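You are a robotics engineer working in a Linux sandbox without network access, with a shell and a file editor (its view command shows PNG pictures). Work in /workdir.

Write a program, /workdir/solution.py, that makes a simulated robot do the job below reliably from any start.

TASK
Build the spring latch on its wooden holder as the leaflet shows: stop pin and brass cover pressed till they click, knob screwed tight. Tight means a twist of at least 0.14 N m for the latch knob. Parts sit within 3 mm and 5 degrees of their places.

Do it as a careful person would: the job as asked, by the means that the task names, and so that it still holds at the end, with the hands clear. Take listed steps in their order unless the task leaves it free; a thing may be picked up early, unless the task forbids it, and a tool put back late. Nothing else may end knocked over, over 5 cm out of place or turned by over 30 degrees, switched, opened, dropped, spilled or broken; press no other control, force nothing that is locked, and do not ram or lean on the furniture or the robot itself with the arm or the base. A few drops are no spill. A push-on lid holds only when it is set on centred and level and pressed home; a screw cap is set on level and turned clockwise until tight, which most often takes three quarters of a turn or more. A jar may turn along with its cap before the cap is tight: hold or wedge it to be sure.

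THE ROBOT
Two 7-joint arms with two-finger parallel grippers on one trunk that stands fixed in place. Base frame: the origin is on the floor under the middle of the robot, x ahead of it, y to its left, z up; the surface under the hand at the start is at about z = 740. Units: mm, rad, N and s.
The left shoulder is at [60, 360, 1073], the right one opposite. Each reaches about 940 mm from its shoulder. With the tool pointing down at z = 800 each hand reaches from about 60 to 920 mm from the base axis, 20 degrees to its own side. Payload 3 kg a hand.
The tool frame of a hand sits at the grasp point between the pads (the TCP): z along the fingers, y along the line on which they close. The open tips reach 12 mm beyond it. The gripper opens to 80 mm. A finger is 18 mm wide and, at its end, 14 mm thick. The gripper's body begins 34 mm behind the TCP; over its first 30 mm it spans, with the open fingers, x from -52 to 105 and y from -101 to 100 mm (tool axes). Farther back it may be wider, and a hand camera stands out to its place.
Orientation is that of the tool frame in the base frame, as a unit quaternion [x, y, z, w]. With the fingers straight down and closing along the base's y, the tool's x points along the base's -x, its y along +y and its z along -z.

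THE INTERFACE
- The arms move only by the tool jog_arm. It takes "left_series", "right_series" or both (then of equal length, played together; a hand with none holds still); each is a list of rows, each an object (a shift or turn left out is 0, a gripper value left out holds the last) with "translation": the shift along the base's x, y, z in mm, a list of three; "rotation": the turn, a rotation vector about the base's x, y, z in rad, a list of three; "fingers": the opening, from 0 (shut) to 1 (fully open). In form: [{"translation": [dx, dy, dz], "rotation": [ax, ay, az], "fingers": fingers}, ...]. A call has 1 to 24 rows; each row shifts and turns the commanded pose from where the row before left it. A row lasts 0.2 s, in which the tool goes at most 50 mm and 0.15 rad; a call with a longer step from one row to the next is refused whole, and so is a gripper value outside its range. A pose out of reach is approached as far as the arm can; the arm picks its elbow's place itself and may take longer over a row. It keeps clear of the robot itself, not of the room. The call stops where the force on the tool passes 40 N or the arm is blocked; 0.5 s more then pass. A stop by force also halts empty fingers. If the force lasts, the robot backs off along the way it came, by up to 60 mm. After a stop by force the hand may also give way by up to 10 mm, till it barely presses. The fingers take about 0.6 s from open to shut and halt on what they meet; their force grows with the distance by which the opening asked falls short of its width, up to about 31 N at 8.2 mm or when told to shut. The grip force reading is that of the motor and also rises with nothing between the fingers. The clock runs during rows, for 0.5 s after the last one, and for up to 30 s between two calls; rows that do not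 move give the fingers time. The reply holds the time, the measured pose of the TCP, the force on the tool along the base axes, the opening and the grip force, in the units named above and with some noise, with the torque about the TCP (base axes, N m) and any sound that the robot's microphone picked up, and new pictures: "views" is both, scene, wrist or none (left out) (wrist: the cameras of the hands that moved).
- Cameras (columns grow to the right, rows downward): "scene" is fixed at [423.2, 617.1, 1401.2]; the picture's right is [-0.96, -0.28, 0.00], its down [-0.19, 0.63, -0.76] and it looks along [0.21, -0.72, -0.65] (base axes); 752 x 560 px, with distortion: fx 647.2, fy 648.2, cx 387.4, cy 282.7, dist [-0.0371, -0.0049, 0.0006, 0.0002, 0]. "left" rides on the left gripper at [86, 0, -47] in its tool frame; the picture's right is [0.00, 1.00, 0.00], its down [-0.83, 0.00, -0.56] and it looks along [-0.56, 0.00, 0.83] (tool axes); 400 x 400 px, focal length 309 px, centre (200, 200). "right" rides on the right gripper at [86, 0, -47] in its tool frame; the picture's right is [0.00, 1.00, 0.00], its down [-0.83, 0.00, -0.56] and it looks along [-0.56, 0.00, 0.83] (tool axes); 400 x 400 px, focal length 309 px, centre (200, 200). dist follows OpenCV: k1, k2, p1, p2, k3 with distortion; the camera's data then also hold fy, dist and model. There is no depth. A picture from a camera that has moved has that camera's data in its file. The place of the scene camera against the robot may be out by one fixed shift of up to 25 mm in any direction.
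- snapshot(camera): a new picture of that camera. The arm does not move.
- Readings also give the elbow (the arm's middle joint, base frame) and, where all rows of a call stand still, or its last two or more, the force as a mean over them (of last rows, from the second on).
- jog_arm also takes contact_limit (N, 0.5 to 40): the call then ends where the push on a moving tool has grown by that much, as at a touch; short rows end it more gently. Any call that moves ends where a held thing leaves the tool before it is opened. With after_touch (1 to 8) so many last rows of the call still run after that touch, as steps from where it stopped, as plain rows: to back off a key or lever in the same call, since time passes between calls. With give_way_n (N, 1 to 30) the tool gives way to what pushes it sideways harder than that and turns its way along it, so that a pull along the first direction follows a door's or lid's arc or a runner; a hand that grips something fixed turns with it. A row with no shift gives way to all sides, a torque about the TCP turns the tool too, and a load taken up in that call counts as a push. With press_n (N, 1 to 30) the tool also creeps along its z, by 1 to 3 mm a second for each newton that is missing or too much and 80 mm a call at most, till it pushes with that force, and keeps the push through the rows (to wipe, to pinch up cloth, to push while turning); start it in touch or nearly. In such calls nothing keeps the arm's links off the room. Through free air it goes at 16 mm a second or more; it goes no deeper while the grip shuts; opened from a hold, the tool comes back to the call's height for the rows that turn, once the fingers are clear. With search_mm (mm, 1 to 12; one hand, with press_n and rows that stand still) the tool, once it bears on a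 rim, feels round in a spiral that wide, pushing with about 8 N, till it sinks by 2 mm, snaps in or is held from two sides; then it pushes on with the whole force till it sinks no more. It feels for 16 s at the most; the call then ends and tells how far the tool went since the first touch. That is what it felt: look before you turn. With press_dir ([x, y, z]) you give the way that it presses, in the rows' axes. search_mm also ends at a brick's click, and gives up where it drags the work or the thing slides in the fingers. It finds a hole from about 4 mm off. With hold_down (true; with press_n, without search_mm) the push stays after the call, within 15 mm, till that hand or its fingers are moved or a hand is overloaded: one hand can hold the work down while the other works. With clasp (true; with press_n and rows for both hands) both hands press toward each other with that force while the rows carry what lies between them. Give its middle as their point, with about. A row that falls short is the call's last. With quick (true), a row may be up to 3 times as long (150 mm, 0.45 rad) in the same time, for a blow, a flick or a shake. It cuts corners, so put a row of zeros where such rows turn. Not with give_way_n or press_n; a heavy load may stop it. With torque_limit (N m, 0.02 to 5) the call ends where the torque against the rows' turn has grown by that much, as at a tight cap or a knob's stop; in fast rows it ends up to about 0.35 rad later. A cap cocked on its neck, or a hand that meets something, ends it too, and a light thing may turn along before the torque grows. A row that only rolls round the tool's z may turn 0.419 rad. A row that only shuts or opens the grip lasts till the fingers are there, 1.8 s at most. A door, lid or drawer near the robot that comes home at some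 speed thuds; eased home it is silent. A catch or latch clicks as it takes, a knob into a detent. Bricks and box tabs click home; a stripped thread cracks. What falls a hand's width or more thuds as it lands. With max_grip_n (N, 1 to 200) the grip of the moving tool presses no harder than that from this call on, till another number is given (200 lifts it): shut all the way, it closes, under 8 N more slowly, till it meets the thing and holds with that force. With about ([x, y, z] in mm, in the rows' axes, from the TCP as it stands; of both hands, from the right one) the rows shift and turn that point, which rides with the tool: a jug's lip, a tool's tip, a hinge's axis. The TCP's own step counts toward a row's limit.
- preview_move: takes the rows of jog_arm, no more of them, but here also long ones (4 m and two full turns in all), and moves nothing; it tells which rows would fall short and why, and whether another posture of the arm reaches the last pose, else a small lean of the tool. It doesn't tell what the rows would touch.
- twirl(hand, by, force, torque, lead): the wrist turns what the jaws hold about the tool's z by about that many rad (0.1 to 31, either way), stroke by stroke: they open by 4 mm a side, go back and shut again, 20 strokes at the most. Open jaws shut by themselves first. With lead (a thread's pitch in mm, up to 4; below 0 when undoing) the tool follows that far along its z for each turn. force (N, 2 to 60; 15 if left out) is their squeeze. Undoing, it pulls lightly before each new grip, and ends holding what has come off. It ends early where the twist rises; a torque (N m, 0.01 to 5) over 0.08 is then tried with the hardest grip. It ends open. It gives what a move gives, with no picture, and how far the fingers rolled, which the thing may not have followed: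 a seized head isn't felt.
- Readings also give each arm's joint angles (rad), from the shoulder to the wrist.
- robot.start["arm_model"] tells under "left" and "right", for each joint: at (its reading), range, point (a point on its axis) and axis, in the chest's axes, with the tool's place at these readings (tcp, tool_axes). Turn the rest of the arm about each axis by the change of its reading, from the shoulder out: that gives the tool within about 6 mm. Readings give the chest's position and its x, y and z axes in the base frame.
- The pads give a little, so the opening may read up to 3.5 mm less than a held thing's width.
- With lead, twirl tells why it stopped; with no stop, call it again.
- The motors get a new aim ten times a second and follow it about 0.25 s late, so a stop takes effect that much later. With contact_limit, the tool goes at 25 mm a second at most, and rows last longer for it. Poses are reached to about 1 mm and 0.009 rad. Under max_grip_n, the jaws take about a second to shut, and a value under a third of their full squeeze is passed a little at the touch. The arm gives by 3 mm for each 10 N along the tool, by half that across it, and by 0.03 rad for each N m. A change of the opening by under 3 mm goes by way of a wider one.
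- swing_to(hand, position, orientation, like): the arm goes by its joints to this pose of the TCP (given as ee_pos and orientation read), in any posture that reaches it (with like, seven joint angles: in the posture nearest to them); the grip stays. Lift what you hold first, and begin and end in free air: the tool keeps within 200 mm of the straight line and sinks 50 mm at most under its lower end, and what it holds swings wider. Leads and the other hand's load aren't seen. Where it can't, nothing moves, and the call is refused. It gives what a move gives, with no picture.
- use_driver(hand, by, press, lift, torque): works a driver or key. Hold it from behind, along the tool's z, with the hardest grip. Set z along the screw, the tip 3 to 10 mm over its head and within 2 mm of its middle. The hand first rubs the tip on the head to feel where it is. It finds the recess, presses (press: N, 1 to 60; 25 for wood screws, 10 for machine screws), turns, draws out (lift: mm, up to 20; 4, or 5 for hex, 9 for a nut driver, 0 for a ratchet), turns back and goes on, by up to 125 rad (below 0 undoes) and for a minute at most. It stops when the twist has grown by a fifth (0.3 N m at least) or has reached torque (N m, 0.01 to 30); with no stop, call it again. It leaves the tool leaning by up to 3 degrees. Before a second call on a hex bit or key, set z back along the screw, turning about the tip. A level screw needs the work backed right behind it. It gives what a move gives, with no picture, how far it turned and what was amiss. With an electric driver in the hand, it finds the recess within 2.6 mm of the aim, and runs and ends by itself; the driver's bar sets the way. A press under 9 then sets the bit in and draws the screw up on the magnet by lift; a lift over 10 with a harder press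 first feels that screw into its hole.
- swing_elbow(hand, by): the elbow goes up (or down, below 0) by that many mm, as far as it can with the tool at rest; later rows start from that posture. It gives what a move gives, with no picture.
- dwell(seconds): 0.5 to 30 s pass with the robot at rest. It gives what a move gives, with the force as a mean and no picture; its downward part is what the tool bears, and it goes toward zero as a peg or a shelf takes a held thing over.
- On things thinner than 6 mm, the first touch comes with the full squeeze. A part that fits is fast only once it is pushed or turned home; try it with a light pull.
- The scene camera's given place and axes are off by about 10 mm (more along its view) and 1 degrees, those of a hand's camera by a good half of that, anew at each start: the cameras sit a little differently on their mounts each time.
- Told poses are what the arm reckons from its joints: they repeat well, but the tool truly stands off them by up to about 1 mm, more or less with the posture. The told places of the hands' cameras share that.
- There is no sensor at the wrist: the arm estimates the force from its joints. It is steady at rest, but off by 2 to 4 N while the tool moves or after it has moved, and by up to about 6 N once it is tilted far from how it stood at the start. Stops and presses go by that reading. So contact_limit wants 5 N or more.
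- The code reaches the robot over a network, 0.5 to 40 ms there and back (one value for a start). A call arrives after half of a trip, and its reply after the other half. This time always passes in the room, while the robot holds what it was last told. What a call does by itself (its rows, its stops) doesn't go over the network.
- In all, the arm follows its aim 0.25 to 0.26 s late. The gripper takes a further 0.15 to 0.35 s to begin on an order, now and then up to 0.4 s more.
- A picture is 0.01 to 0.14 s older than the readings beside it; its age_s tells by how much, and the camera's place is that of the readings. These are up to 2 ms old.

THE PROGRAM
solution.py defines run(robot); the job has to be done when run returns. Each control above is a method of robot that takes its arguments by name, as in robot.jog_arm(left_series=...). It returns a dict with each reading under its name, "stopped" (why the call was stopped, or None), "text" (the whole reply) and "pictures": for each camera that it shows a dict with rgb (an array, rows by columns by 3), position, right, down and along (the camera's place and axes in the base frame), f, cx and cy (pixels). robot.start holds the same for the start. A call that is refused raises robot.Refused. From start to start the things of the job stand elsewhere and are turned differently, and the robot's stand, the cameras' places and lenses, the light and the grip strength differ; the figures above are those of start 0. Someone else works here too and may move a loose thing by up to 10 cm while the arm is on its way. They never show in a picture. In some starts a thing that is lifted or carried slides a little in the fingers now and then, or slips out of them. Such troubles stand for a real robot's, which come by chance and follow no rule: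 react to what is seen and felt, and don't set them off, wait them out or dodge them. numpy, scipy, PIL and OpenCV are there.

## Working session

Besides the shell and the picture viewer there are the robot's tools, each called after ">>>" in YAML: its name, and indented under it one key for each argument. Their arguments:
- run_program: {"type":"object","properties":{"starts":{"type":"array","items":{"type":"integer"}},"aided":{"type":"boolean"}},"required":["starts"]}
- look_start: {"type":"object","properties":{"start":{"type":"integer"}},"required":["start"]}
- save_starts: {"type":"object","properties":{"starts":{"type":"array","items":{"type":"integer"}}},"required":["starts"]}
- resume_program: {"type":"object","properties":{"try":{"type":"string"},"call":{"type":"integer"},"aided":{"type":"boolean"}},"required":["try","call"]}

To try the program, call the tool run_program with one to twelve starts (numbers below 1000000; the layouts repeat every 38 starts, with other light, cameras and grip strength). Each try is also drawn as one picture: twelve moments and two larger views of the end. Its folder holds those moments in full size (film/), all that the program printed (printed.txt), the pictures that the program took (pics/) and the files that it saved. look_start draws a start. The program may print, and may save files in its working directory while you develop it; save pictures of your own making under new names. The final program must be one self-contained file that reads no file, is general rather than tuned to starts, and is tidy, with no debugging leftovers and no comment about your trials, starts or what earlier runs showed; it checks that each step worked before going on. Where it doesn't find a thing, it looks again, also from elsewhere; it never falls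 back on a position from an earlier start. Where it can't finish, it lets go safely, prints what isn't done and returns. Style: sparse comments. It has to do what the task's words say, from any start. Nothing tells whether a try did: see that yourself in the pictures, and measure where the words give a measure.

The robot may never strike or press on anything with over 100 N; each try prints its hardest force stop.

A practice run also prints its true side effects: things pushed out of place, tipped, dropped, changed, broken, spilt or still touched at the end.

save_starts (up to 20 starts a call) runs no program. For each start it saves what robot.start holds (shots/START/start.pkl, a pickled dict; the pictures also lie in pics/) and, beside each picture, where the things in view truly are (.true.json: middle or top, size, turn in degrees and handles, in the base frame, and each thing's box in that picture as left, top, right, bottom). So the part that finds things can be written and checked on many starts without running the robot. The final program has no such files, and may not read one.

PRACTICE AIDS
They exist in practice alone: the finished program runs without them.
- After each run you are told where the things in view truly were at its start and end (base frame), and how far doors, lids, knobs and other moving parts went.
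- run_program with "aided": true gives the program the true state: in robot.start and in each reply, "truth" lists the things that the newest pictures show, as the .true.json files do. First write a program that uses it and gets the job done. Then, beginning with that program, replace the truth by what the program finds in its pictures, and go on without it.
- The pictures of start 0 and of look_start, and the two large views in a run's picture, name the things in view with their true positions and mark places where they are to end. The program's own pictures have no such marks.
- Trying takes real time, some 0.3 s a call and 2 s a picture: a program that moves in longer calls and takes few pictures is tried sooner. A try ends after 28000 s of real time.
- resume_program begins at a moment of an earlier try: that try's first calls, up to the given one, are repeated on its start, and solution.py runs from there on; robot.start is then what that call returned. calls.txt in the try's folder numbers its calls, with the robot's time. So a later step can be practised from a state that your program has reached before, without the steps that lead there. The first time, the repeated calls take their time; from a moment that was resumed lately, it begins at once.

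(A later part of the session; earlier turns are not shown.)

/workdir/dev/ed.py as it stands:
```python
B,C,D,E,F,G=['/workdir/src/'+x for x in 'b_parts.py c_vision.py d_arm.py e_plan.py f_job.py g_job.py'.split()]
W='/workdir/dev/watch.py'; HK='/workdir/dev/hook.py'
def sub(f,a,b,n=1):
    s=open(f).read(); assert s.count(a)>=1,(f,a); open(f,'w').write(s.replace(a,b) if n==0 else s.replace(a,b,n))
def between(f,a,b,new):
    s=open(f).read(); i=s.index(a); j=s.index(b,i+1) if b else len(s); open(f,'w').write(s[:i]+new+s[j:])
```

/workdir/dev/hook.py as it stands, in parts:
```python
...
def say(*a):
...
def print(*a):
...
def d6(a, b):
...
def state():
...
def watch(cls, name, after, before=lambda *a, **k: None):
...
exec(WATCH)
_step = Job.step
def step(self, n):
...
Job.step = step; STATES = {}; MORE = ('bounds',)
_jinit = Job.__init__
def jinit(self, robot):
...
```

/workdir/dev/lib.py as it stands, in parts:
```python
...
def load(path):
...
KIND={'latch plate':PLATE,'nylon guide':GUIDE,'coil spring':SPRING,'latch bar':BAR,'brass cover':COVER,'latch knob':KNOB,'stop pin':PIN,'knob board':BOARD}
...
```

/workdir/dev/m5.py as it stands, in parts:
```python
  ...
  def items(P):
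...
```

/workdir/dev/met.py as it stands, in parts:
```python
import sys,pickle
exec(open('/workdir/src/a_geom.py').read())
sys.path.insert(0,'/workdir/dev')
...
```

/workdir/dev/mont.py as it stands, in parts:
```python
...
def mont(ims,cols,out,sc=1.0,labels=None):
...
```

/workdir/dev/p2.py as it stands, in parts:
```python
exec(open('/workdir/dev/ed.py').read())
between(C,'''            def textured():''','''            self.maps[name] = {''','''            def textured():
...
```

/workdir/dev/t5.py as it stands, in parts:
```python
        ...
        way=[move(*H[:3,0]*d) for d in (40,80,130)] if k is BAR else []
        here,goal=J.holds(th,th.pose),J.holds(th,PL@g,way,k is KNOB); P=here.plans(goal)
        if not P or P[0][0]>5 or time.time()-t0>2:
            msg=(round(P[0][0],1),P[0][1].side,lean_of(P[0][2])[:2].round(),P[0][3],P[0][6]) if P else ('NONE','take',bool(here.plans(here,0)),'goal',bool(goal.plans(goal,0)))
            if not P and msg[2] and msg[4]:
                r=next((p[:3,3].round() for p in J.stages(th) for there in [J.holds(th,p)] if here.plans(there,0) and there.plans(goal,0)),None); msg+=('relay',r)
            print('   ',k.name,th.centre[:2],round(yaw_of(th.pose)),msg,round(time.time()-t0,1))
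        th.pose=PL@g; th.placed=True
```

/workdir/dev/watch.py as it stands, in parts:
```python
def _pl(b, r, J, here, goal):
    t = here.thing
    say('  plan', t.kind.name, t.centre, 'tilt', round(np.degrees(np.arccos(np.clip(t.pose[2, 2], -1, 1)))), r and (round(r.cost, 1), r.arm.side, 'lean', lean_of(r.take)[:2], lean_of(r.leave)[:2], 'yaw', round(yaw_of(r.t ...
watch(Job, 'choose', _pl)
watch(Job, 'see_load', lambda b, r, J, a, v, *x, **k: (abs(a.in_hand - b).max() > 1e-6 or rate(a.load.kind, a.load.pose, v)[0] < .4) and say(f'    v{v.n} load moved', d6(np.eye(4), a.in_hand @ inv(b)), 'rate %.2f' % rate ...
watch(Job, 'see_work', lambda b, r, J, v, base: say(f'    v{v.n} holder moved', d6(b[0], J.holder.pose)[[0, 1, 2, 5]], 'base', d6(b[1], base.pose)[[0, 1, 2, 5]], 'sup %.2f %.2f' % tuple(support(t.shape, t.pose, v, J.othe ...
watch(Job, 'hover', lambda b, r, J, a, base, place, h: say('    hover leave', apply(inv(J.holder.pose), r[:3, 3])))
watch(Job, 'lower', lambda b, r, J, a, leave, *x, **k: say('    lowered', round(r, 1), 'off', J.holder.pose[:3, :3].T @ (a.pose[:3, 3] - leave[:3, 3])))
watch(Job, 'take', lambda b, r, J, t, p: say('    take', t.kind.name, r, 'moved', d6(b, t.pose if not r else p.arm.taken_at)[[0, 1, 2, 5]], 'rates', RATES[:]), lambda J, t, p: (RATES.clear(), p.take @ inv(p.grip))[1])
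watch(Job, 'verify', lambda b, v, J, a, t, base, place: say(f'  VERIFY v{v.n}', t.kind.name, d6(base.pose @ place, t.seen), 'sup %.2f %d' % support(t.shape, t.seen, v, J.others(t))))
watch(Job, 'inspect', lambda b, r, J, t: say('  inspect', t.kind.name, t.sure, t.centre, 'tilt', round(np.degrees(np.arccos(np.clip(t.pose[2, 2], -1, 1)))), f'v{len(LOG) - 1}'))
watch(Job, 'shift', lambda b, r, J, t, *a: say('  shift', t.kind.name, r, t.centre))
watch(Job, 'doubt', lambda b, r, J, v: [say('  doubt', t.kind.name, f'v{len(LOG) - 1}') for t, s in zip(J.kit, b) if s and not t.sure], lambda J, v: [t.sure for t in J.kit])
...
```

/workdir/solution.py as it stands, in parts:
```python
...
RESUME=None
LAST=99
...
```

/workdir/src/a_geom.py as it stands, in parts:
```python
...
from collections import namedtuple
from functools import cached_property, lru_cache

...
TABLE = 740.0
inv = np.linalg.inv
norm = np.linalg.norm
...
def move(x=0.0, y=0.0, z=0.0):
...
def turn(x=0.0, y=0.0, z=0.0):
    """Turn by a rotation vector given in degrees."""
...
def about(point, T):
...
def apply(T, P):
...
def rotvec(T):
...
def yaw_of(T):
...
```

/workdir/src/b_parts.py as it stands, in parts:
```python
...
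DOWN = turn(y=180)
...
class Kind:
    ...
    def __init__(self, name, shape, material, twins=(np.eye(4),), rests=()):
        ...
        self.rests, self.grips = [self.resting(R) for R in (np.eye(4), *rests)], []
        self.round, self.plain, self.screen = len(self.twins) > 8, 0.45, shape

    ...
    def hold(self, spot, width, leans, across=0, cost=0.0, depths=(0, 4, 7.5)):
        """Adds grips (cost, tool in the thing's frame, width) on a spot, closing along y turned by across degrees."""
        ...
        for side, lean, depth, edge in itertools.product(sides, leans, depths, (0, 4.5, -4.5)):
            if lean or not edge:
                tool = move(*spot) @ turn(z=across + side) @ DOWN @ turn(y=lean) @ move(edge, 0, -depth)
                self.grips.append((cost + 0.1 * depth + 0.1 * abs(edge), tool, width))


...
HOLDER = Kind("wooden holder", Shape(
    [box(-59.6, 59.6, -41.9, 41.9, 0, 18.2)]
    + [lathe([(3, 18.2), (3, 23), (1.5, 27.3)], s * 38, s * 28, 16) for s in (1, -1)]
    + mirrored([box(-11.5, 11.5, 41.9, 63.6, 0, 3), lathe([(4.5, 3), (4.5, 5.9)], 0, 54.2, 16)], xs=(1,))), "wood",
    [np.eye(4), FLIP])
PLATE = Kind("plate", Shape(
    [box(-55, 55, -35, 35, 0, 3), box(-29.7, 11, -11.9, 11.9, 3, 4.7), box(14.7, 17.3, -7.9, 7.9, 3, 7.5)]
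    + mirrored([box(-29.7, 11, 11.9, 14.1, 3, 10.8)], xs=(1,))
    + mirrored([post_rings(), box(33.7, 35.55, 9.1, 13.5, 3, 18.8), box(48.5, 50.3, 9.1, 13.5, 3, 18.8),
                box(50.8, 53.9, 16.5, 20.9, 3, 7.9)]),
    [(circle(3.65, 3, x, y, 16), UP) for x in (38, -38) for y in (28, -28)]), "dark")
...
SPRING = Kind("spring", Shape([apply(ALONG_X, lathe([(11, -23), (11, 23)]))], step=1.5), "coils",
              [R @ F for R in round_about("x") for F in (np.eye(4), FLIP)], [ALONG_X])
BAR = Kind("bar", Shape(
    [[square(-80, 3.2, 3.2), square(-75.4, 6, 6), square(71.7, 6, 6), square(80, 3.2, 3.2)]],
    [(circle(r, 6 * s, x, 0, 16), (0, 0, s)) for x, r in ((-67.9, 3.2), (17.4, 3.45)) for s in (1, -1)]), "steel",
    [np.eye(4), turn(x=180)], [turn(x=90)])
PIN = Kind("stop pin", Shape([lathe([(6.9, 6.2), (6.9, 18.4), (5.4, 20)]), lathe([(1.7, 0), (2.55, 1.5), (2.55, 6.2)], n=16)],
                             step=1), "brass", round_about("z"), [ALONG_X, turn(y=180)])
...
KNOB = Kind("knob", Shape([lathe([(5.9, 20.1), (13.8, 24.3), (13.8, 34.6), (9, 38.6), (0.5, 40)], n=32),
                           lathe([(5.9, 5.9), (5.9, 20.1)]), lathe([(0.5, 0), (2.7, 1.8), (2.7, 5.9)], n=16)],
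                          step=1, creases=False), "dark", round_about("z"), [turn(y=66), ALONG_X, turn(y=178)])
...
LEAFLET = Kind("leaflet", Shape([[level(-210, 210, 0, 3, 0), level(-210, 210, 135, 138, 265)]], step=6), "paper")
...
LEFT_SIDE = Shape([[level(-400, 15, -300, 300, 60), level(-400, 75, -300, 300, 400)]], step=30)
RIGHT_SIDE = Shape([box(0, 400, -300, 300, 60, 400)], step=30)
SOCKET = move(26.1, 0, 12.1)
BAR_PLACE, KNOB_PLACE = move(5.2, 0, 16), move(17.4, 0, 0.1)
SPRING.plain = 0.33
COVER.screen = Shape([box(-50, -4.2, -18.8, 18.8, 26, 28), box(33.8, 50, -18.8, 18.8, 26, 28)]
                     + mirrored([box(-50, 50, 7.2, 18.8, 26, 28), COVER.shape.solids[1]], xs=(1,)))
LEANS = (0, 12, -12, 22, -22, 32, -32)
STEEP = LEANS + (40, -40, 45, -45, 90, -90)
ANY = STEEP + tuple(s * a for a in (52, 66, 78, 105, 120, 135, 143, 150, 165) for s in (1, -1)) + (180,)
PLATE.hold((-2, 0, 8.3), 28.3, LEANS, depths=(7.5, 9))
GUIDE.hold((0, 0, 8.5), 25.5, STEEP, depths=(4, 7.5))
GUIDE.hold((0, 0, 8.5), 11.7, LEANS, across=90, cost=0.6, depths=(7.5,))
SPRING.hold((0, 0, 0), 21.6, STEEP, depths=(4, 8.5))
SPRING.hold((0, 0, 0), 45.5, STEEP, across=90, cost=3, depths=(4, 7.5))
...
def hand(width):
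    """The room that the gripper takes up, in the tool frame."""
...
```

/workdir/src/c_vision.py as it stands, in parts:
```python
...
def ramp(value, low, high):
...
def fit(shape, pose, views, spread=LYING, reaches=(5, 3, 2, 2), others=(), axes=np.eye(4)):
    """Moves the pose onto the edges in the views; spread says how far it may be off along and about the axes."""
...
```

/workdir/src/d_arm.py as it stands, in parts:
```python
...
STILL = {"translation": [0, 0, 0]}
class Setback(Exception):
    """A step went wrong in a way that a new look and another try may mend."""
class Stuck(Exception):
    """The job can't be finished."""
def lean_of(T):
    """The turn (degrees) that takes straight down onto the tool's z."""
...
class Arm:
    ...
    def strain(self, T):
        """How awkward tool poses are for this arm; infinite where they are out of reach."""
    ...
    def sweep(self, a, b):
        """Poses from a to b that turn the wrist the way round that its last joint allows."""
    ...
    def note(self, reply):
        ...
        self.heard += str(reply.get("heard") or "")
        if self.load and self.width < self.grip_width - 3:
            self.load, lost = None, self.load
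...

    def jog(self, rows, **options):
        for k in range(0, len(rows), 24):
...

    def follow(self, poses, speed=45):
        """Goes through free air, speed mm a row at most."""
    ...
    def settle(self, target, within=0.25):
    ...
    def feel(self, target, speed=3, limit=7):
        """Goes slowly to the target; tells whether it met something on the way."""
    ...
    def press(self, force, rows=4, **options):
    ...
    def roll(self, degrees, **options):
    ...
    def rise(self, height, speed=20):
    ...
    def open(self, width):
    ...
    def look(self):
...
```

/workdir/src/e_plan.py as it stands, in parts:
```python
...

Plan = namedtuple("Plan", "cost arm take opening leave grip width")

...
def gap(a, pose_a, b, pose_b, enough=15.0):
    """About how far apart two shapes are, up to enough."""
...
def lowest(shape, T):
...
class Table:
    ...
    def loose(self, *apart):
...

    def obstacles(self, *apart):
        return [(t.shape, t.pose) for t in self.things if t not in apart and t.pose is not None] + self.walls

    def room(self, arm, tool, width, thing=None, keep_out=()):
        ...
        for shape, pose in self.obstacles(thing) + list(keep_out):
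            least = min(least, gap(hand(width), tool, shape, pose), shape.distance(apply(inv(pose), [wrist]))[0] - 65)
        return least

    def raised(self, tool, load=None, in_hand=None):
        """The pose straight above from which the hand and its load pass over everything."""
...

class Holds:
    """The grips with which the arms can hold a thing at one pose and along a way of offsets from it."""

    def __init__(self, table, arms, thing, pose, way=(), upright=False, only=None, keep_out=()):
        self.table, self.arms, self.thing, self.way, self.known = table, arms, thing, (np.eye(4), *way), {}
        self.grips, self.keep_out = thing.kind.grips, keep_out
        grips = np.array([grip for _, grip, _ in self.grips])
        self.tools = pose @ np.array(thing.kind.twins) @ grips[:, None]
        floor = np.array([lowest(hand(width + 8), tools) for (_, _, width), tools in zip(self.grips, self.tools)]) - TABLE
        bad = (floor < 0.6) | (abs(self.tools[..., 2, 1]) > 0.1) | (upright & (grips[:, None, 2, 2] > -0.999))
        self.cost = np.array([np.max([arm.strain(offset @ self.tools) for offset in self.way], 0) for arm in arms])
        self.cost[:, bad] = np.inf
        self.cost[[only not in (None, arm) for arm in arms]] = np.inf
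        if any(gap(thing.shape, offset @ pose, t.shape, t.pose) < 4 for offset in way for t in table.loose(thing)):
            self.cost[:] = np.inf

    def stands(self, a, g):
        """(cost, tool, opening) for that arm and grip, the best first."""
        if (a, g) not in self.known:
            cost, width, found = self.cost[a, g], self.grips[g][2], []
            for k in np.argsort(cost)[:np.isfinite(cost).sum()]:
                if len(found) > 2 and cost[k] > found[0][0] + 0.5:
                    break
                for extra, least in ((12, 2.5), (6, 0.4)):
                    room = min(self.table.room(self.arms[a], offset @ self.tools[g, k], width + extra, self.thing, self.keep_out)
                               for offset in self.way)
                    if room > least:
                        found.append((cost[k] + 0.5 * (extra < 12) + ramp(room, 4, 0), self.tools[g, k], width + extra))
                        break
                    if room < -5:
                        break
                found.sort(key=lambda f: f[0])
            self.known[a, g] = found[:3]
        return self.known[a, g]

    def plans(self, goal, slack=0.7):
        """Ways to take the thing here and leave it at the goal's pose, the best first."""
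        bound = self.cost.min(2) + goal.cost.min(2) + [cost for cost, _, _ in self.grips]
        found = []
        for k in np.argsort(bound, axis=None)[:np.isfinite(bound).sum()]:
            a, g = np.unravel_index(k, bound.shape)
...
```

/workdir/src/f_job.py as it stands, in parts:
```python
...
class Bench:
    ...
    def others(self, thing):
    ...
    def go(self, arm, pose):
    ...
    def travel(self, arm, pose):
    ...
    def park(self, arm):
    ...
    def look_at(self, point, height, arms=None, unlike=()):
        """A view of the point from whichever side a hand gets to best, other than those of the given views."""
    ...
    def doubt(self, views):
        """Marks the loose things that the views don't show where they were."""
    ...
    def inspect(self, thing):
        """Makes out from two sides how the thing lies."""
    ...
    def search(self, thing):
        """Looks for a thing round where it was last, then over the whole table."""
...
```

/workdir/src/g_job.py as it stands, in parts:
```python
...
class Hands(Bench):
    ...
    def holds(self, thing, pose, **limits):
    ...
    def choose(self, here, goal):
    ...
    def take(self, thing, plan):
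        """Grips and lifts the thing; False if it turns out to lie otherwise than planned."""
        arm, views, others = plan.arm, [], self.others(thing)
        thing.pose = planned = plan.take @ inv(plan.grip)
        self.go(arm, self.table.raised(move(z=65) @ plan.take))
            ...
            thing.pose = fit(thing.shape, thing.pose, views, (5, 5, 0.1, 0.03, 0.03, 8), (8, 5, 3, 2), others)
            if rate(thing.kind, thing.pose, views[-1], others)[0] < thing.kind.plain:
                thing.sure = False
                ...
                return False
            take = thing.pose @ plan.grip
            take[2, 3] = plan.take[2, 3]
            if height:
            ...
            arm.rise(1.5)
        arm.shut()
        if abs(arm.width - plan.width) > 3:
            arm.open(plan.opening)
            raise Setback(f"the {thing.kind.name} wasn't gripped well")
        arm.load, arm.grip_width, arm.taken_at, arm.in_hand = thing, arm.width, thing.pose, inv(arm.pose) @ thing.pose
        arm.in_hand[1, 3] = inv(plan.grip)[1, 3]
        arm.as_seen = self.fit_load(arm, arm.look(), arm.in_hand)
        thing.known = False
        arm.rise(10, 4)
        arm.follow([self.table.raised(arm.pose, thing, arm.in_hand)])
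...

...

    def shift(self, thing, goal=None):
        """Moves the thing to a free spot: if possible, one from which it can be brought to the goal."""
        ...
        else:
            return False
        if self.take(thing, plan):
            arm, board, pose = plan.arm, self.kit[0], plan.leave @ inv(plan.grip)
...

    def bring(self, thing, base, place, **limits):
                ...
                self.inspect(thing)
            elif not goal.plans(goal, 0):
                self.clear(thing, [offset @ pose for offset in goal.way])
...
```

```bash
cd /workdir && cat > dev/p3.py <<'E'
exec(open('/workdir/dev/ed.py').read())
sub(B,"self.round, self.plain, self.screen = len(self.twins) > 8, 0.45, shape","self.round, self.screen = len(self.twins) > 8, shape")
sub(B,"SPRING.plain = 0.33\n","")
sub(G,"< thing.kind.plain:","< 0.45:")
sub(B,'''            if lean or not edge:
                tool = move(*spot) @ turn(z=across + side) @ DOWN @ turn(y=lean) @ move(edge, 0, -depth)
                self.grips.append((cost + 0.1 * depth + 0.1 * abs(edge), tool, width))
''','''            tool = move(*spot) @ turn(z=across + side) @ DOWN @ turn(y=lean) @ move(edge, 0, -depth)
            self.grips.append((cost + 0.1 * depth + 0.1 * abs(edge), tool, width))
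''')
sub(B,"GUIDE.hold((0, 0, 8.5), 25.5, STEEP, depths=(4, 7.5))","GUIDE.hold((0, 0, 8.5), 25.5, STEEP, depths=(7.5,))\nGUIDE.hold((0, 0, 11), 25.5, STEEP, cost=1.5, depths=(7.5,))")
sub(B,"SPRING.hold((0, 0, 0), 21.6, STEEP, depths=(4, 8.5))","SPRING.hold((0, 0, 0), 21.6, STEEP, depths=(8.5,))\nfor x in (12, -12):\n    SPRING.hold((x, 0, 0), 21.6, LEANS, cost=2, depths=(8.5,))")
sub(E,"(upright & (grips[:, None, 2, 2] > -0.999))","(upright & (abs(grips[:, None, 0, 2:]).max(-1) > 0.01))")
between(E,"    def stands(self, a, g):","    def plans(",'''    def room(self, arm, tool, width):
        return min(self.table.room(arm, offset @ tool, width, self.thing, self.keep_out) for offset in self.way)

    def stands(self, a, g):
        """(cost, tool, opening) for that arm and grip, the best first."""
        if (a, g) not in self.known:
            arm, cost, width, found = self.arms[a], self.cost[a, g], self.grips[g][2], []
            for k in np.argsort(cost)[:np.isfinite(cost).sum()]:
                if len(found) > 2 and cost[k] > found[0][0] + 0.5:
                    break
                shut = self.room(arm, self.tools[g, k], width)
                for extra, least in ((12, 2.5), (6, 0.4)) if shut > -1 else ():
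                    room = self.room(arm, self.tools[g, k], width + extra)
                    if room > least:
                        found.append((cost[k] + 0.5 * (extra < 12) + ramp(room, 4, 0) + ramp(shut, 1, -1), self.tools[g, k], width + extra))
                        break
                found.sort(key=lambda f: f[0])
            self.known[a, g] = found[:3]
        return self.known[a, g]

''')
sub('/workdir/dev/t5.py',"here,goal=J.holds(th,th.pose),J.holds(th,PL@g,way,k is KNOB)","lim=dict(way=way) if k is BAR else dict(upright=True,way=[about((PL@g)[:3,3],turn(z=-a)) for a in range(30,151,30)]) if k is KNOB else dict(only=J.arms[0],keep_out=[(RIGHT_SIDE,H)]) if k is PIN else {}\n        here,goal=J.holds(th,th.pose),J.holds(th,PL@g,**lim)")
sub('/workdir/dev/t5.py',"if not P or P[0][0]>5 or time.time()-t0>2:","if not P or P[0][0]>8 or time.time()-t0>5:")
E
python dev/p3.py; ls dev/lay*.pkl | wc -l; time python dev/t5.py "range(12)" 2>&1 | sed 's/np.float64//g; s/array//g' | cut -c1-170
```

```text
12
0 [704. -20.] [901.  45.] -90
    spring [835. -35.] 177 ((8.6), 'right', ([ -1., -22.]), 33.6, 21.6) 0.1
    bar [605. -57.] 77 ('NONE', 'take', True, 'goal', False) 0.2
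1 [758.  33.] [929.  87.] -84
    bar [635. 207.] -96 ('NONE', 'take', True, 'goal', False) 0.0
    knob [823. -90.] -79 ('NONE', 'take', True, 'goal', True, 'relay', ([ 620., -191.,  752.])) 1.3
2 [656.  31.] [816. -15.] -90
    cover [755. -56.] 93 ('NONE', 'take', False, 'goal', True) 1.5
3 [655. -21.] [822.  23.] -91
4 [756.  81.] [920. 120.] -86
    spring [857.  -1.] -91 ('NONE', 'take', False, 'goal', True) 0.2
    bar [810. 225.] -3 ('NONE', 'take', True, 'goal', False) 0.0
5 [ 658. -120.] [857. -92.] -82
    stop pin [ 665. -385.] -151 ('NONE', 'take', True, 'goal', True, 'relay', ([567.,  38., 740.])) 1.2
6 [602. -23.] [782. -21.] -88
7 [709.  26.] [868.  16.] -92
    bar [623. 264.] -80 ('NONE', 'take', True, 'goal', False) 0.0
8 [655. -19.] [850. -38.] -99
    bar [576.  47.] -136 ('NONE', 'take', True, 'goal', False) 0.0
9 [ 758. -118.] [ 959. -154.] -96
    plate [838.   3.] -72 ('NONE', 'take', False, 'goal', True) 0.0
    stop pin [ 844. -199.] -143 ('NONE', 'take', True, 'goal', True, 'relay', ([622., -15., 740.])) 2.7
10 [ 755. -117.] [ 948. -141.] -98
    plate [763.  77.] 110 ('NONE', 'take', True, 'goal', True, 'relay', ([719.,  65., 740.])) 0.0
    bar [551. -80.] 78 ('NONE', 'take', True, 'goal', False) 0.0
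    stop pin [ 895. -213.] -148 ('NONE', 'take', True, 'goal', True, 'relay', ([589.,  -5., 740.])) 1.9
11 [705.  79.] [891. 130.] -83
    guide [651.  51.] 32 ('NONE', 'take', False, 'goal', True) 0.6
    bar [495. 316.] 106 ('NONE', 'take', True, 'goal', False) 0.0
    stop pin [ 820. -189.] -162 ('NONE', 'take', True, 'goal', True, 'relay', ([559.,  -6., 740.])) 1.2
real	0m31.327s
user	0m31.971s
sys	0m0.072s
```

```bash
cd /workdir && cat > dev/g4.py <<'E'
exec(open('/workdir/dev/lib.py').read())
ims=[]
for s in eval(sys.argv[1]):
    H,tape,L,T=pickle.load(open(f'/workdir/dev/lay{s}.pkl','rb')); im=np.full((520,640,3),255,np.uint8)
    K={k.name:k for k in KIND.values()}
    def px(P): return np.c_[(380-P[:,1])*.85,(1000-P[:,0])*.85].round().astype(np.int32)
    for sh,p,c in [(HOLDER.shape,H,(0,100,200)),(LEAFLET.shape,L,(200,200,200))]+[(K[n].shape,p,(0,0,0)) for n,p in T]:
        for so in sh.solids: cv2.polylines(im,[cv2.convexHull(px(apply(p,so.reshape(-1,3))))],True,c,1)
    cv2.line(im,*[tuple(x) for x in px(np.array([[300,tape],[1000,tape]])).tolist()],(0,200,255),2)
    ims.append(im)
mont(ims,3,'/workdir/dev/v.png',1,[str(s) for s in eval(sys.argv[1])])
E
python dev/g4.py "[0,2,4,9,11,10]"
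```

```text
(no output)
```

View /workdir/dev/v.png

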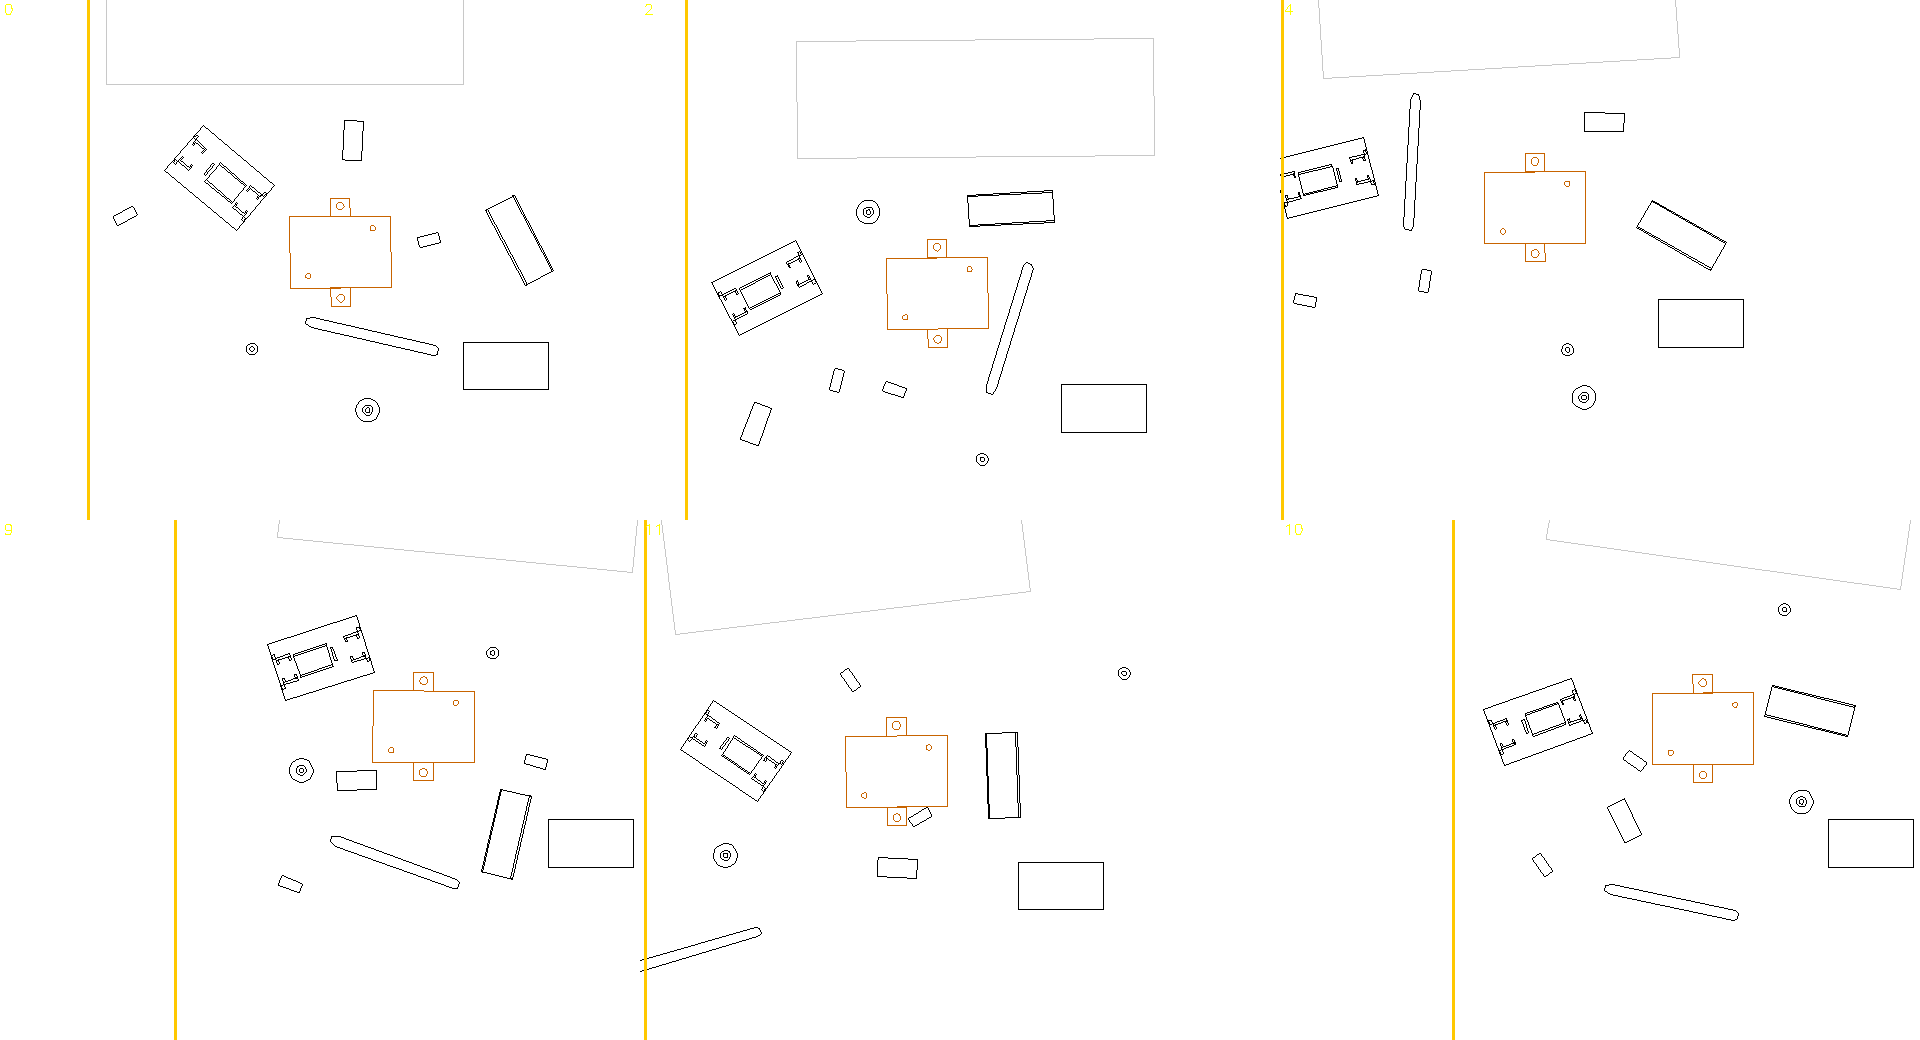

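```bash
cd /workdir && cat > dev/p4.py <<'E'
exec(open('/workdir/dev/ed.py').read())
sub(B,"PLATE.hold((-2, 0, 8.3), 28.3, LEANS, depths=(7.5, 9))","PLATE.hold((-2, 0, 8.3), 28.3, LEANS, depths=(7.5, 9))\nfor x in (42, -42):\n    PLATE.hold((x, 0, 11), 32.6, LEANS, cost=4, depths=(4, 7.5))")
sub(B,"PLATE.hold((-2,","SKEWS = [turn(x=x) @ turn(z=z) for x in (0, 8, -8, 16, -16) for z in (0, 15, -15, 30, -30)]\nPLATE.hold((-2,")
sub(E,'"cost arm take opening leave grip width")','"cost arm take opening skew leave grip width")')
sub(E,'''            least = min(least, gap(hand(width), tool, shape, pose), shape.distance(apply(inv(pose), [wrist]))[0] - 65)
''','''            if least > -1:
                least = min(least, gap(hand(width), tool, shape, pose), shape.distance(apply(inv(pose), [wrist]))[0] - 65)
''')
between(E,"class Holds:",None,'''class Holds:
    """The grips with which the arms can hold a thing at one pose and along a way of offsets from it.

    With skew, the fingers may also come askew and turn the thing into line as they shut.
    """

    def __init__(self, table, arms, thing, pose, way=(), upright=False, only=None, keep_out=(), skew=False):
        self.table, self.arms, self.thing, self.pose, self.keep_out = table, arms, thing, pose, keep_out
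        self.grips, self.way, self.known = thing.kind.grips, (np.eye(4), *way), {}
        self.skews = np.array(SKEWS[1:] if skew else SKEWS[:1])
        grips = np.array([grip for _, grip, _ in self.grips])
        tools = pose @ np.array(thing.kind.twins) @ grips[:, None]
        bad = (abs(tools[..., 2, 1]) > 0.1) | (upright & (abs(grips[:, None, 0, 2:]).max(-1) > 0.01))
        bad = np.repeat(bad, len(self.skews), 1)
        self.tools = (tools[:, :, None] @ self.skews).reshape(len(grips), -1, 4, 4)
        bad |= np.array([lowest(hand(width + 8), tools) for (_, _, width), tools in zip(self.grips, self.tools)]) < TABLE + 0.6
        self.cost = np.full((len(arms), *bad.shape), np.inf)
        if all(gap(thing.shape, offset @ pose, t.shape, t.pose) > 4 for offset in way for t in table.loose(thing)):
            extra = np.resize([norm(rotvec(T) * (2, 1, 1)) / 10 for T in self.skews], bad.shape)
            for arm, cost in zip(arms, self.cost):
                if only in (None, arm):
                    cost[~bad] = np.max([arm.strain(offset @ self.tools[~bad]) for offset in self.way], 0) + extra[~bad]

    def room(self, arm, tool, width):
        return min(self.table.room(arm, offset @ tool, width, self.thing, self.keep_out) for offset in self.way)

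    def openings(self, tool, width):
        if len(self.skews) == 1:
            return width + 12, width + 6
        return [opening for opening in np.arange(width + 12, 80, 6) if lowest(hand(opening), tool) > TABLE + 0.6
                and gap(hand(opening), tool, self.thing.shape, self.pose) > 2][:1]

    def stands(self, a, g):
        """(cost, tool, opening, skew) for that arm and grip, the best first."""
        if (a, g) not in self.known:
            arm, cost, width, found = self.arms[a], self.cost[a, g], self.grips[g][2], []
            for k in np.argsort(cost)[:np.isfinite(cost).sum()]:
                if len(found) > 2 and cost[k] > found[0][0] + 0.5:
                    break
                tool = self.tools[g, k]
                shut = self.room(arm, tool, width)
                for narrow, opening in enumerate(self.openings(tool, width) if shut > -1 else ()):
                    room = self.room(arm, tool, opening)
                    if room > (0.4 if narrow else 2.5):
                        found.append((cost[k] + 0.5 * narrow + ramp(room, 4, 0) + ramp(shut, 1, -1), tool, opening,
                                      self.skews[k % len(self.skews)]))
                        break
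                found.sort(key=lambda f: f[0])
            self.known[a, g] = found[:3]
        return self.known[a, g]

    def plans(self, goal, slack=0.7):
        """Ways to take the thing here and leave it at the goal's pose, the best first."""
        bound = self.cost.min(2) + goal.cost.min(2) + [cost for cost, _, _ in self.grips]
        found = []
        for k in np.argsort(bound, axis=None)[:np.isfinite(bound).sum()]:
            a, g = np.unravel_index(k, bound.shape)
            if found and bound[a, g] > found[0].cost + slack:
                break
            cost, grip, width = self.grips[g]
            if self.stands(a, g):
                found += [Plan(cost + here[0] + there[0], self.arms[a], *here[1:], there[1], grip, width)
                          for here, there in itertools.product(self.stands(a, g), goal.stands(a, g))]
                found.sort(key=lambda plan: plan.cost)
        return found

    @property
    def possible(self):
        return any(self.stands(a, g) for a, g in np.argwhere(np.isfinite(self.cost.min(2))))
''')
sub('/workdir/dev/t5.py',"P[0][3],P[0][6])","P[0][3],P[0].width)")
sub('/workdir/dev/t5.py',"            print('   ',k.name","""            if not P and not msg[2]:
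                here=J.holds(th,th.pose,skew=True); Q=here.plans(here,0); msg+=('skew',Q and (round(Q[0].cost,1),Q[0].arm.side,rotvec(Q[0].skew).round(),lean_of(Q[0].take).round(),Q[0].opening,Q[0].grip[:3,3]))
            if not P and not msg[4]: msg+=([(t.kind.name) for t in tb.loose(th) if min(gap(th.shape,o@PL@g,t.shape,t.pose) for o in goal.way)<40],)
            print('   ',k.name""")
E
python dev/p4.py; time python dev/t5.py "range(12)" 2>&1 | sed 's/np.float64//g; s/array//g' | cut -c1-190 | grep -v relay
```

```text
0 [704. -20.] [901.  45.] -90
    spring [835. -35.] 177 ((8.6), 'right', ([ -1., -22.]), 33.6, 21.6) 0.1
    bar [605. -57.] 77 ('NONE', 'take', True, 'goal', False, ['cover', 'knob', 'stop pin']) 0.2
1 [758.  33.] [929.  87.] -84
    bar [635. 207.] -96 ('NONE', 'take', True, 'goal', False, ['cover', 'knob', 'stop pin']) 0.0
2 [656.  31.] [816. -15.] -90
    cover [755. -56.] 93 ('NONE', 'take', False, 'goal', True, 'skew', ((7.2), 'right', ([8., 0., 0.]), ([ 0., -8.,  0.]), (49.5), ([-0. ,  0. , 27.5]))) 3.8
3 [655. -21.] [822.  23.] -91
4 [756.  81.] [920. 120.] -86
    spring [857.  -1.] -91 ('NONE', 'take', False, 'goal', True, 'skew', ((18.3), 'left', ([-8.,  1., 15.]), ([ -9., -32.,  -0.]), (57.5), ([0.  , 3.97, 6.36]))) 0.3
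    bar [810. 225.] -3 ('NONE', 'take', True, 'goal', False, ['cover', 'knob', 'stop pin']) 0.1
5 [ 658. -120.] [857. -92.] -82
6 [602. -23.] [782. -21.] -88
7 [709.  26.] [868.  16.] -92
    bar [623. 264.] -80 ('NONE', 'take', True, 'goal', False, ['cover', 'knob', 'stop pin']) 0.0
8 [655. -19.] [850. -38.] -99
    bar [576.  47.] -136 ('NONE', 'take', True, 'goal', False, ['cover', 'knob', 'stop pin']) 0.0
9 [ 758. -118.] [ 959. -154.] -96
10 [ 755. -117.] [ 948. -141.] -98
    bar [551. -80.] 78 ('NONE', 'take', True, 'goal', False, ['cover', 'knob', 'stop pin']) 0.0
11 [705.  79.] [891. 130.] -83
    guide [651.  51.] 32 ('NONE', 'take', False, 'goal', True, 'skew', ((8.7), 'left', ([ 0.,  0., 30.]), ([ 0., -0.,  0.]), (37.5), ([-4.5,  0. , 16. ]))) 5.7
    bar [495. 316.] 106 ('NONE', 'take', True, 'goal', False, ['cover', 'knob', 'stop pin']) 0.0
real	0m43.902s
user	0m43.692s
sys	0m0.151s
```

```bash
cd /workdir && cat > dev/p5.py <<'E'
exec(open('/workdir/dev/ed.py').read())
sub(E,'''    def obstacles(self, *apart):''','''    def without(self, things):
        table = copy.copy(self)
        table.things = [t for t in self.things if t not in things]
        return table

    def obstacles(self, *apart):''')
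between(D,"        if self.load and self.width < self.grip_width - 3:","    def jog(",'''        if self.load and (self.width < self.grip_width - 3 or "left the tool" in str(reply["stopped"])):
            lost, pose = self.load, self.pose @ self.in_hand
            lost.pose, lost.sure = move(z=TABLE - lowest(lost.shape, pose)) @ pose, False
            self.load = None
            self.jog([STILL])
            self.open(self.grip_width + 6)
            raise Setback(f"the {lost.kind.name} slipped out of the fingers")
        return reply

''')
sub(G,"thing.pose = planned = plan.take @ inv(plan.grip)","thing.pose = planned = plan.take @ inv(plan.grip @ plan.skew)")
sub(G,"take = thing.pose @ plan.grip\n","take = thing.pose @ plan.grip @ plan.skew\n")
sub(G,'''        arm.shut()
        if abs(arm.width - plan.width) > 3:
            arm.open(plan.opening)
''','''        askew = plan.skew.trace() < 3.999
        if askew:
            arm.shut(10)
        arm.shut()
        if abs(arm.width - plan.width) > 3:
            arm.open(plan.opening)
            thing.sure = False
''')
sub(G,'''        arm.in_hand[1, 3] = inv(plan.grip)[1, 3]
''','''        arm.in_hand[1, 3] = inv(plan.grip)[1, 3]
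        if askew:
            arm.in_hand = inv(plan.grip)
''')
between(G,"    def shift(self","        if self.take(thing, plan):",'''    def plan_shift(self, here, goal):
        options = []
        for pose in self.stages(here.thing) if here.possible else ():
            there = self.holds(here.thing, pose)
            if here.plans(there, 0):
                onward = not goal or there.plans(goal, 0)
                options.insert(0 if onward else len(options), there)
                if onward:
                    break
        return next(filter(None, (self.choose(here, there) for there in options[:4])), None)

    def shift(self, thing, goal=None, skew=False):
        """Moves the thing to a free spot: if possible, one from which it can be brought to the goal."""
        plan = self.plan_shift(self.holds(thing, thing.pose, skew=skew), goal)
        if not plan:
            return False
''')
between(G,"            elif not goal.plans(goal, 0):",None,'''            elif not goal.possible:
                if not self.clear(thing, pose, **limits):
                    break
            elif not (self.shift(thing, goal) or self.clear(thing, thing.pose) or self.shift(thing, goal, skew=True)
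                      or self.clear(thing, thing.pose, skew=True)):
                break
        raise Setback(f"the {thing.kind.name} couldn't be taken")

    def clear(self, thing, pose, **limits):
        """Sees to a loose thing that keeps the hands from holding the thing at this pose; False if there is none."""
        def distance(other):
            return min(gap(thing.shape, offset @ pose, other.shape, other.pose, 150) for offset in (np.eye(4), *limits.get("way", ())))

        near = sorted((t for t in self.table.loose(thing) if distance(t) < 150), key=distance)[:4]
        for group in itertools.chain([()], *(itertools.combinations(near, n) for n in (1, 2, 4))):
            if Holds(self.table.without(group), self.arms, thing, pose, **limits).possible:
                for other in group:
                    if not other.sure:
                        self.search(other)
                    elif not other.known:
                        self.inspect(other)
                    elif not (self.shift(other) or self.shift(other, skew=True)):
                        continue
                    return True
                if not group:
                    break
        return False


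# ---------------------------------------------------------------- the job

class Job(Hands):
    def verify(self, arm, thing, base, place):
        """Looks whether the thing sits in its place, from a second side if in doubt."""
        thing.pose, thing.placed = base.pose @ place, True
        views = [arm.look()]
        while True:
            self.see_work(views[-1], base)
            thing.pose, others = base.pose @ place, self.others(thing)
            seen = fit(thing.shape, thing.pose, views, (1, 1, 1, 2, 2, 2), (6, 4, 3, 2), others)
            shown, off = support(thing.shape, seen, views[-1], others)[0] > 0.4, inv(thing.pose) @ seen
            if shown and norm(off[:3, 3]) < 3 and norm(rotvec(off)) < 5:
                return
            if len(views) > 2:
                thing.pose, thing.sure, thing.placed = seen, shown, False
                raise Setback(f"the {thing.kind.name} doesn't sit in its place")
            views.append(self.look_at(thing.centre, 110, unlike=views))

    def insert(self, thing, base, place, clear):
        arm, place = self.bring(thing, base, place)
        for _ in range(3):
            if self.lower(arm, self.hover(arm, base, place, (clear + 25, clear + 3))) < 2.5:
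                self.release(arm)
                return self.verify(arm, thing, base, place)
        raise Setback(f"the {thing.kind.name} didn't go in")

    def lay_spring(self, spring, plate):
        """Its coils hide where it ends, so it is felt against the left posts before it goes down past the stop."""
        arm, place = self.bring(spring, plate, move(-9.5, 0, 15.7))
        along = plate.pose[:3, 0]
        leave = move(*-7.5 * along) @ self.hover(arm, plate, move(7.5) @ place, (45, 20))
        if arm.feel(move(*7.5 * along) @ move(z=5) @ leave, 2, 5):
            arm.rise(1.5)
        if not arm.feel(move(*-16 * along) @ arm.pose, 1.5, 6):
            raise Setback("the spring didn't meet the posts")
        posts = (arm.pose[:3, 3] - leave[:3, 3]) @ along
        for back in (1.2, 0.4, 2):
            there = move(*(posts + back) * along) @ leave
            arm.settle(move(z=5) @ there)
            arm.feel(move(z=-1.5) @ there, 2)
            if arm.pose[2, 3] < leave[2, 3] + 2.2:
                self.release(arm)
                return self.verify(arm, spring, plate, place)
            arm.follow([move(z=6) @ there])
        raise Setback("the spring didn't go in")

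    def slide_bar(self, bar, plate):
        way = [move(*plate.pose[:3, 0] * d) for d in (40, 80, 130)]
        arm, place = self.bring(bar, plate, BAR_PLACE, way=way)
        for y, z in ((0, 0), (0, 1.2), (0, -1.2), (1.2, 0), (-1.2, 0)):
            self.hover(arm, plate, move(130, y, z) @ place, (30, 0))
            tools = [plate.pose @ move(x, y, z) @ place @ inv(arm.in_hand) for x in (130, 100, 65, 30, 0)]
            if not any(arm.feel(tool, 4, 15) for tool in tools[1:]):
                arm.settle(plate.pose @ place @ inv(arm.in_hand), 0.7)
                self.release(arm)
                return self.verify(arm, bar, plate, place)
            if arm.feel(tools[0], 4, 25):
                self.release(arm)
                raise Stuck("the bar is jammed in the guides")
        raise Setback("the bar doesn't slide in")

    def snap(self, arm, base, place, clear):
        """Presses the load into its place till it clicks."""
        thing = arm.load
        for _ in range(3):
            leave = self.hover(arm, base, place, (clear + 25, clear + 2))
            arm.heard = ""
            arm.feel(move(z=-1.5) @ leave, 2)
            arm.press(11)
            if not arm.clicked and arm.pose[2, 3] > leave[2, 3] + 4.6:
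                arm.press(10, search_mm=2)
            for force in (17, 24):
                if not arm.clicked and arm.pose[2, 3] < leave[2, 3] + 4.6:
                    arm.press(force)
            if arm.clicked:
                arm.load, thing.pose, thing.placed = None, base.pose @ place, True
                arm.press(8)
                arm.open(arm.grip_width + 6)
                return arm.rise(30, 10)
        raise Setback(f"the {thing.kind.name} didn't click")

    def steady(self, arm, bar, plate):
        """Grips the bar by its free end, from the side away from the other hand, and brings it to its place."""
        holds = self.holds(bar, bar.pose, only=arm, keep_out=[(LEFT_SIDE, self.holder.pose)])
        plans = holds.plans(holds, 0)
        if not plans:
            raise Setback("the bar's end is out of reach")
        grip, error = inv(bar.pose) @ plans[0].take, BAR_PLACE[0, 3] - (inv(plate.pose) @ bar.pose)[0, 3]
        self.travel(arm, bar.pose @ move(25, 0, 25) @ grip)
        arm.open(plans[0].opening)
        self.see_work(arm.look(), self.holder)
        arm.settle(move(z=15) @ bar.pose @ grip, 0.4)
        if arm.feel(bar.pose @ grip):
            raise Setback("the fingers met something over the bar")
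        arm.shut()
        arm.anchored = True
        if abs(error) > 1:
            before = arm.pose[:3, 3]
            arm.feel(move(*error * bar.pose[:3, 0]) @ arm.pose, 2, 10)
            bar.pose = move(*(arm.pose[:3, 3] - before) * (1, 1, 0)) @ bar.pose

    def set_pin(self, pin, bar, plate):
        """The pin's hole overhangs the guide, so the other hand keeps the bar from being levered out."""
        left, right = self.arms
        while self.clear(bar, bar.pose, only=right, keep_out=[(LEFT_SIDE, self.holder.pose)]):
            pass
        _, place = self.bring(pin, bar, PIN_PLACE, only=left, keep_out=[(RIGHT_SIDE, self.holder.pose)])
        self.go(left, move(z=40) @ bar.pose @ place @ inv(left.in_hand))
        self.see_work(left.look(), bar)
        self.steady(right, bar, plate)
        self.snap(left, bar, place, 6.5)
        right.open(24)
        right.rise(30, 10)

    def set_cover(self, cover, plate):
        arm, place = self.bring(cover, plate, move(z=3))
        self.snap(arm, plate, place, 26)

    def start_thread(self, arm, plate, place):
        """Sets the knob on and turns it without letting go; it has caught if it sinks, or holds against a light pull."""
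        leave = self.hover(arm, plate, place, (13, 12.5))
        free = arm.force[2]
        arm.feel(move(z=3) @ leave, 1.5, 6)
        if arm.pose[2, 3] > leave[2, 3] + 8.5:
            return False
        arm.press(6)
        touch = arm.pose
        arm.roll(-150, press_n=6, press_dir=[0, 0, -1])
        if arm.pose[2, 3] < touch[2, 3] - 0.25:
            return True
        for _ in range(7):
            arm.jog([{"translation": [0, 0, 1.5]}] + [STILL] * 3)
            if arm.force[2] < free - 3:
                arm.feel(move(z=touch[2, 3] - arm.pose[2, 3]) @ arm.pose, 1.5, 12)
                return True
        return False

    @staticmethod
    def tighten(arm, frame):
        """Grips the knob along the slot, which centres the bar, and turns it; it is tight if the twist stops that twice."""
        tool = min((frame @ turn(z=a) @ DOWN for a in (90, -90)), key=lambda T: arm.strain(T) + arm.strain(T @ turn(z=70)))
        arm.follow(arm.sweep(arm.pose, tool))
        arm.settle(tool)
        arm.shut()
        tight = all("torque" in str(arm.jog([{"rotation": [0, 0, -0.04]}] * n, torque_limit=0.3)["stopped"]) for n in (22, 8))
        arm.open(42)
        return tight

    def screw(self, knob, bar, plate):
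        way = [about((bar.pose @ KNOB_PLACE)[:3, 3], turn(z=-a)) for a in range(30, 151, 30)]
        arm, place = self.bring(knob, bar, KNOB_PLACE, way=way, upright=True)
        for _ in range(4):
            self.hover(arm, bar, place, (35,))
            through_slot = inv(plate.pose) @ bar.pose @ place
            through_slot[1, 3] /= 3
            if self.start_thread(arm, plate, through_slot):
                break
        else:
            raise Setback("the knob didn't catch its thread")
        arm.load, knob.pose, knob.placed = None, bar.pose @ place, True
        seat = move(*(plate.pose @ BAR_PLACE @ KNOB_PLACE)[:2, 3], (knob.pose @ inv(arm.in_hand))[2, 3])
        rolled = 0
        for _ in range(10):
            try:
                over = move(z=max(0, 5.5 - rolled / 6.3)) @ seat
                arm.open(42)
                arm.settle(over @ turn(z=yaw_of(arm.pose @ DOWN)) @ DOWN)
                reply = arm.note(self.robot.twirl(hand=arm.side, by=11, force=15, torque=0.08, lead=1))
                rolled += reply["fingers rolled"]
                over[2, 3] = arm.pose[2, 3]
                if (rolled > 30 or reply["stopped"]) and self.tighten(arm, over @ turn(z=yaw_of(plate.pose))):
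                    return arm.rise(30, 10)
            except Setback:
                continue
        raise Stuck("the knob doesn't get tight")

    def steps(self):
        _, plate, cover, bar, knob, first, second, pin, spring = self.kit
        return {
            "finding the parts": self.get_bearings,
            "plate": lambda: self.insert(plate, self.holder, move(z=18.2), 9),
            "left guide": lambda: self.insert(first, plate, move(-42, 0, 16), 16),
            "right guide": lambda: self.insert(second, plate, move(42, 0, 16), 16),
            "spring": lambda: self.lay_spring(spring, plate),
            "bar": lambda: self.slide_bar(bar, plate),
            "stop pin": lambda: self.set_pin(pin, bar, plate),
            "cover": lambda: self.set_cover(cover, plate),
            "knob": lambda: self.screw(knob, bar, plate),
        }

    def attempt(self, step):
        for _ in range(7):
            try:
                return step()
            except (Setback, self.robot.Refused) as trouble:
                reason = str(trouble)
                self.recover()
        raise Stuck(reason)

    def recover(self):
        """Frees both hands and lifts them clear; a load goes back to where it was taken from."""
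        for arm in sorted(self.arms, key=lambda a: bool(a.load)):
            for _ in range(3):
                with suppress(Setback, self.robot.Refused):
                    if arm.anchored:
                        arm.open(24)
                    arm.follow([self.table.raised(arm.pose, arm.load, arm.in_hand)], 10)
                    if arm.load:
                        self.put_down(arm, arm.taken_at)
                    break


def run(robot):
    job = Job(robot)
    to_do = job.steps()
    try:
        for name, step in list(to_do.items()):
            job.attempt(step)
            del to_do[name]
    except Stuck as reason:
        job.recover()
        print(f"Stopped: {reason}. Not done: {', '.join(to_do)}.")
    for arm in job.arms:
        with suppress(Setback, robot.Refused):
            job.park(arm)
''')
sub(B,"BAR_PLACE, KNOB_PLACE = move(5.2, 0, 16), move(17.4, 0, 0.1)","BAR_PLACE, PIN_PLACE, KNOB_PLACE = move(5.2, 0, 16), move(-67.9, 0, -0.2), move(17.4, 0, 0.1)")
sub('/workdir/src/a_geom.py',"from functools","from contextlib import suppress\nfrom functools")
between(HK,"_step = Job.step","_jinit =",'''_attempt = Job.attempt; STEP = [-1]; STATES = {}
def attempt(self, step):
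    STEP[0] += 1; n = STEP[0]
    if RESUME and n < RESUME['n']: return
    def logged():
        say(f'== step {n} at call {CALLS[0]} clock {self.readings["clock"]}')
        st = dict(n=n, call=CALLS[0], things=state(), cams=[(a.camera.mount.copy(), a.camera.grey) for a in self.arms], tape=self.tape, leaflet=self.leaflet,
                     start={k: self.robot.start[k] for k in ('arm_model', 'chest position')}, bounds=self.table.bounds)
        STATES[next(k for k in range(n, 999, 10) if k not in STATES)] = st
        if n > LAST: raise SystemExit
        step()
    t = time.process_time(); _attempt(self, logged); say(f'   cpu {time.process_time() - t:.0f}')
Job.attempt = attempt
''')
sub(W,"p.take @ inv(p.grip))[1])","p.take @ inv(p.grip @ p.skew))[1])")
sub(W,"'open', r.opening,","'open', r.opening, 'skew', rotvec(r.skew),")
between(W,"watch(Job, 'verify'","watch(Job, 'inspect'",'''_support = support
def support(shape, pose, v, others=()):
    r = _support(shape, pose, v, others); fr = sys._getframe(1)
    if fr.f_code.co_name == 'verify':
        t = fr.f_locals['thing']; say(f'  VERIFY v{v.n}', t.kind.name, d6(t.pose, pose), 'sup %.2f %d' % r)
    return r
''')
sub(W,"lambda b, r, J, t, *a: say('  shift'","lambda b, r, J, t, *a, **k: say('  shift'")
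sub(W,"lambda b, r, J, v, base: say(","lambda b, r, J, v, base: (norm(d6(b[0], J.holder.pose)[:3]) > .7 or norm(d6(b[1], base.pose)[:3]) > .7) and say(")
E
python dev/p5.py && python dev/build.py
```

```text
(no output)
```

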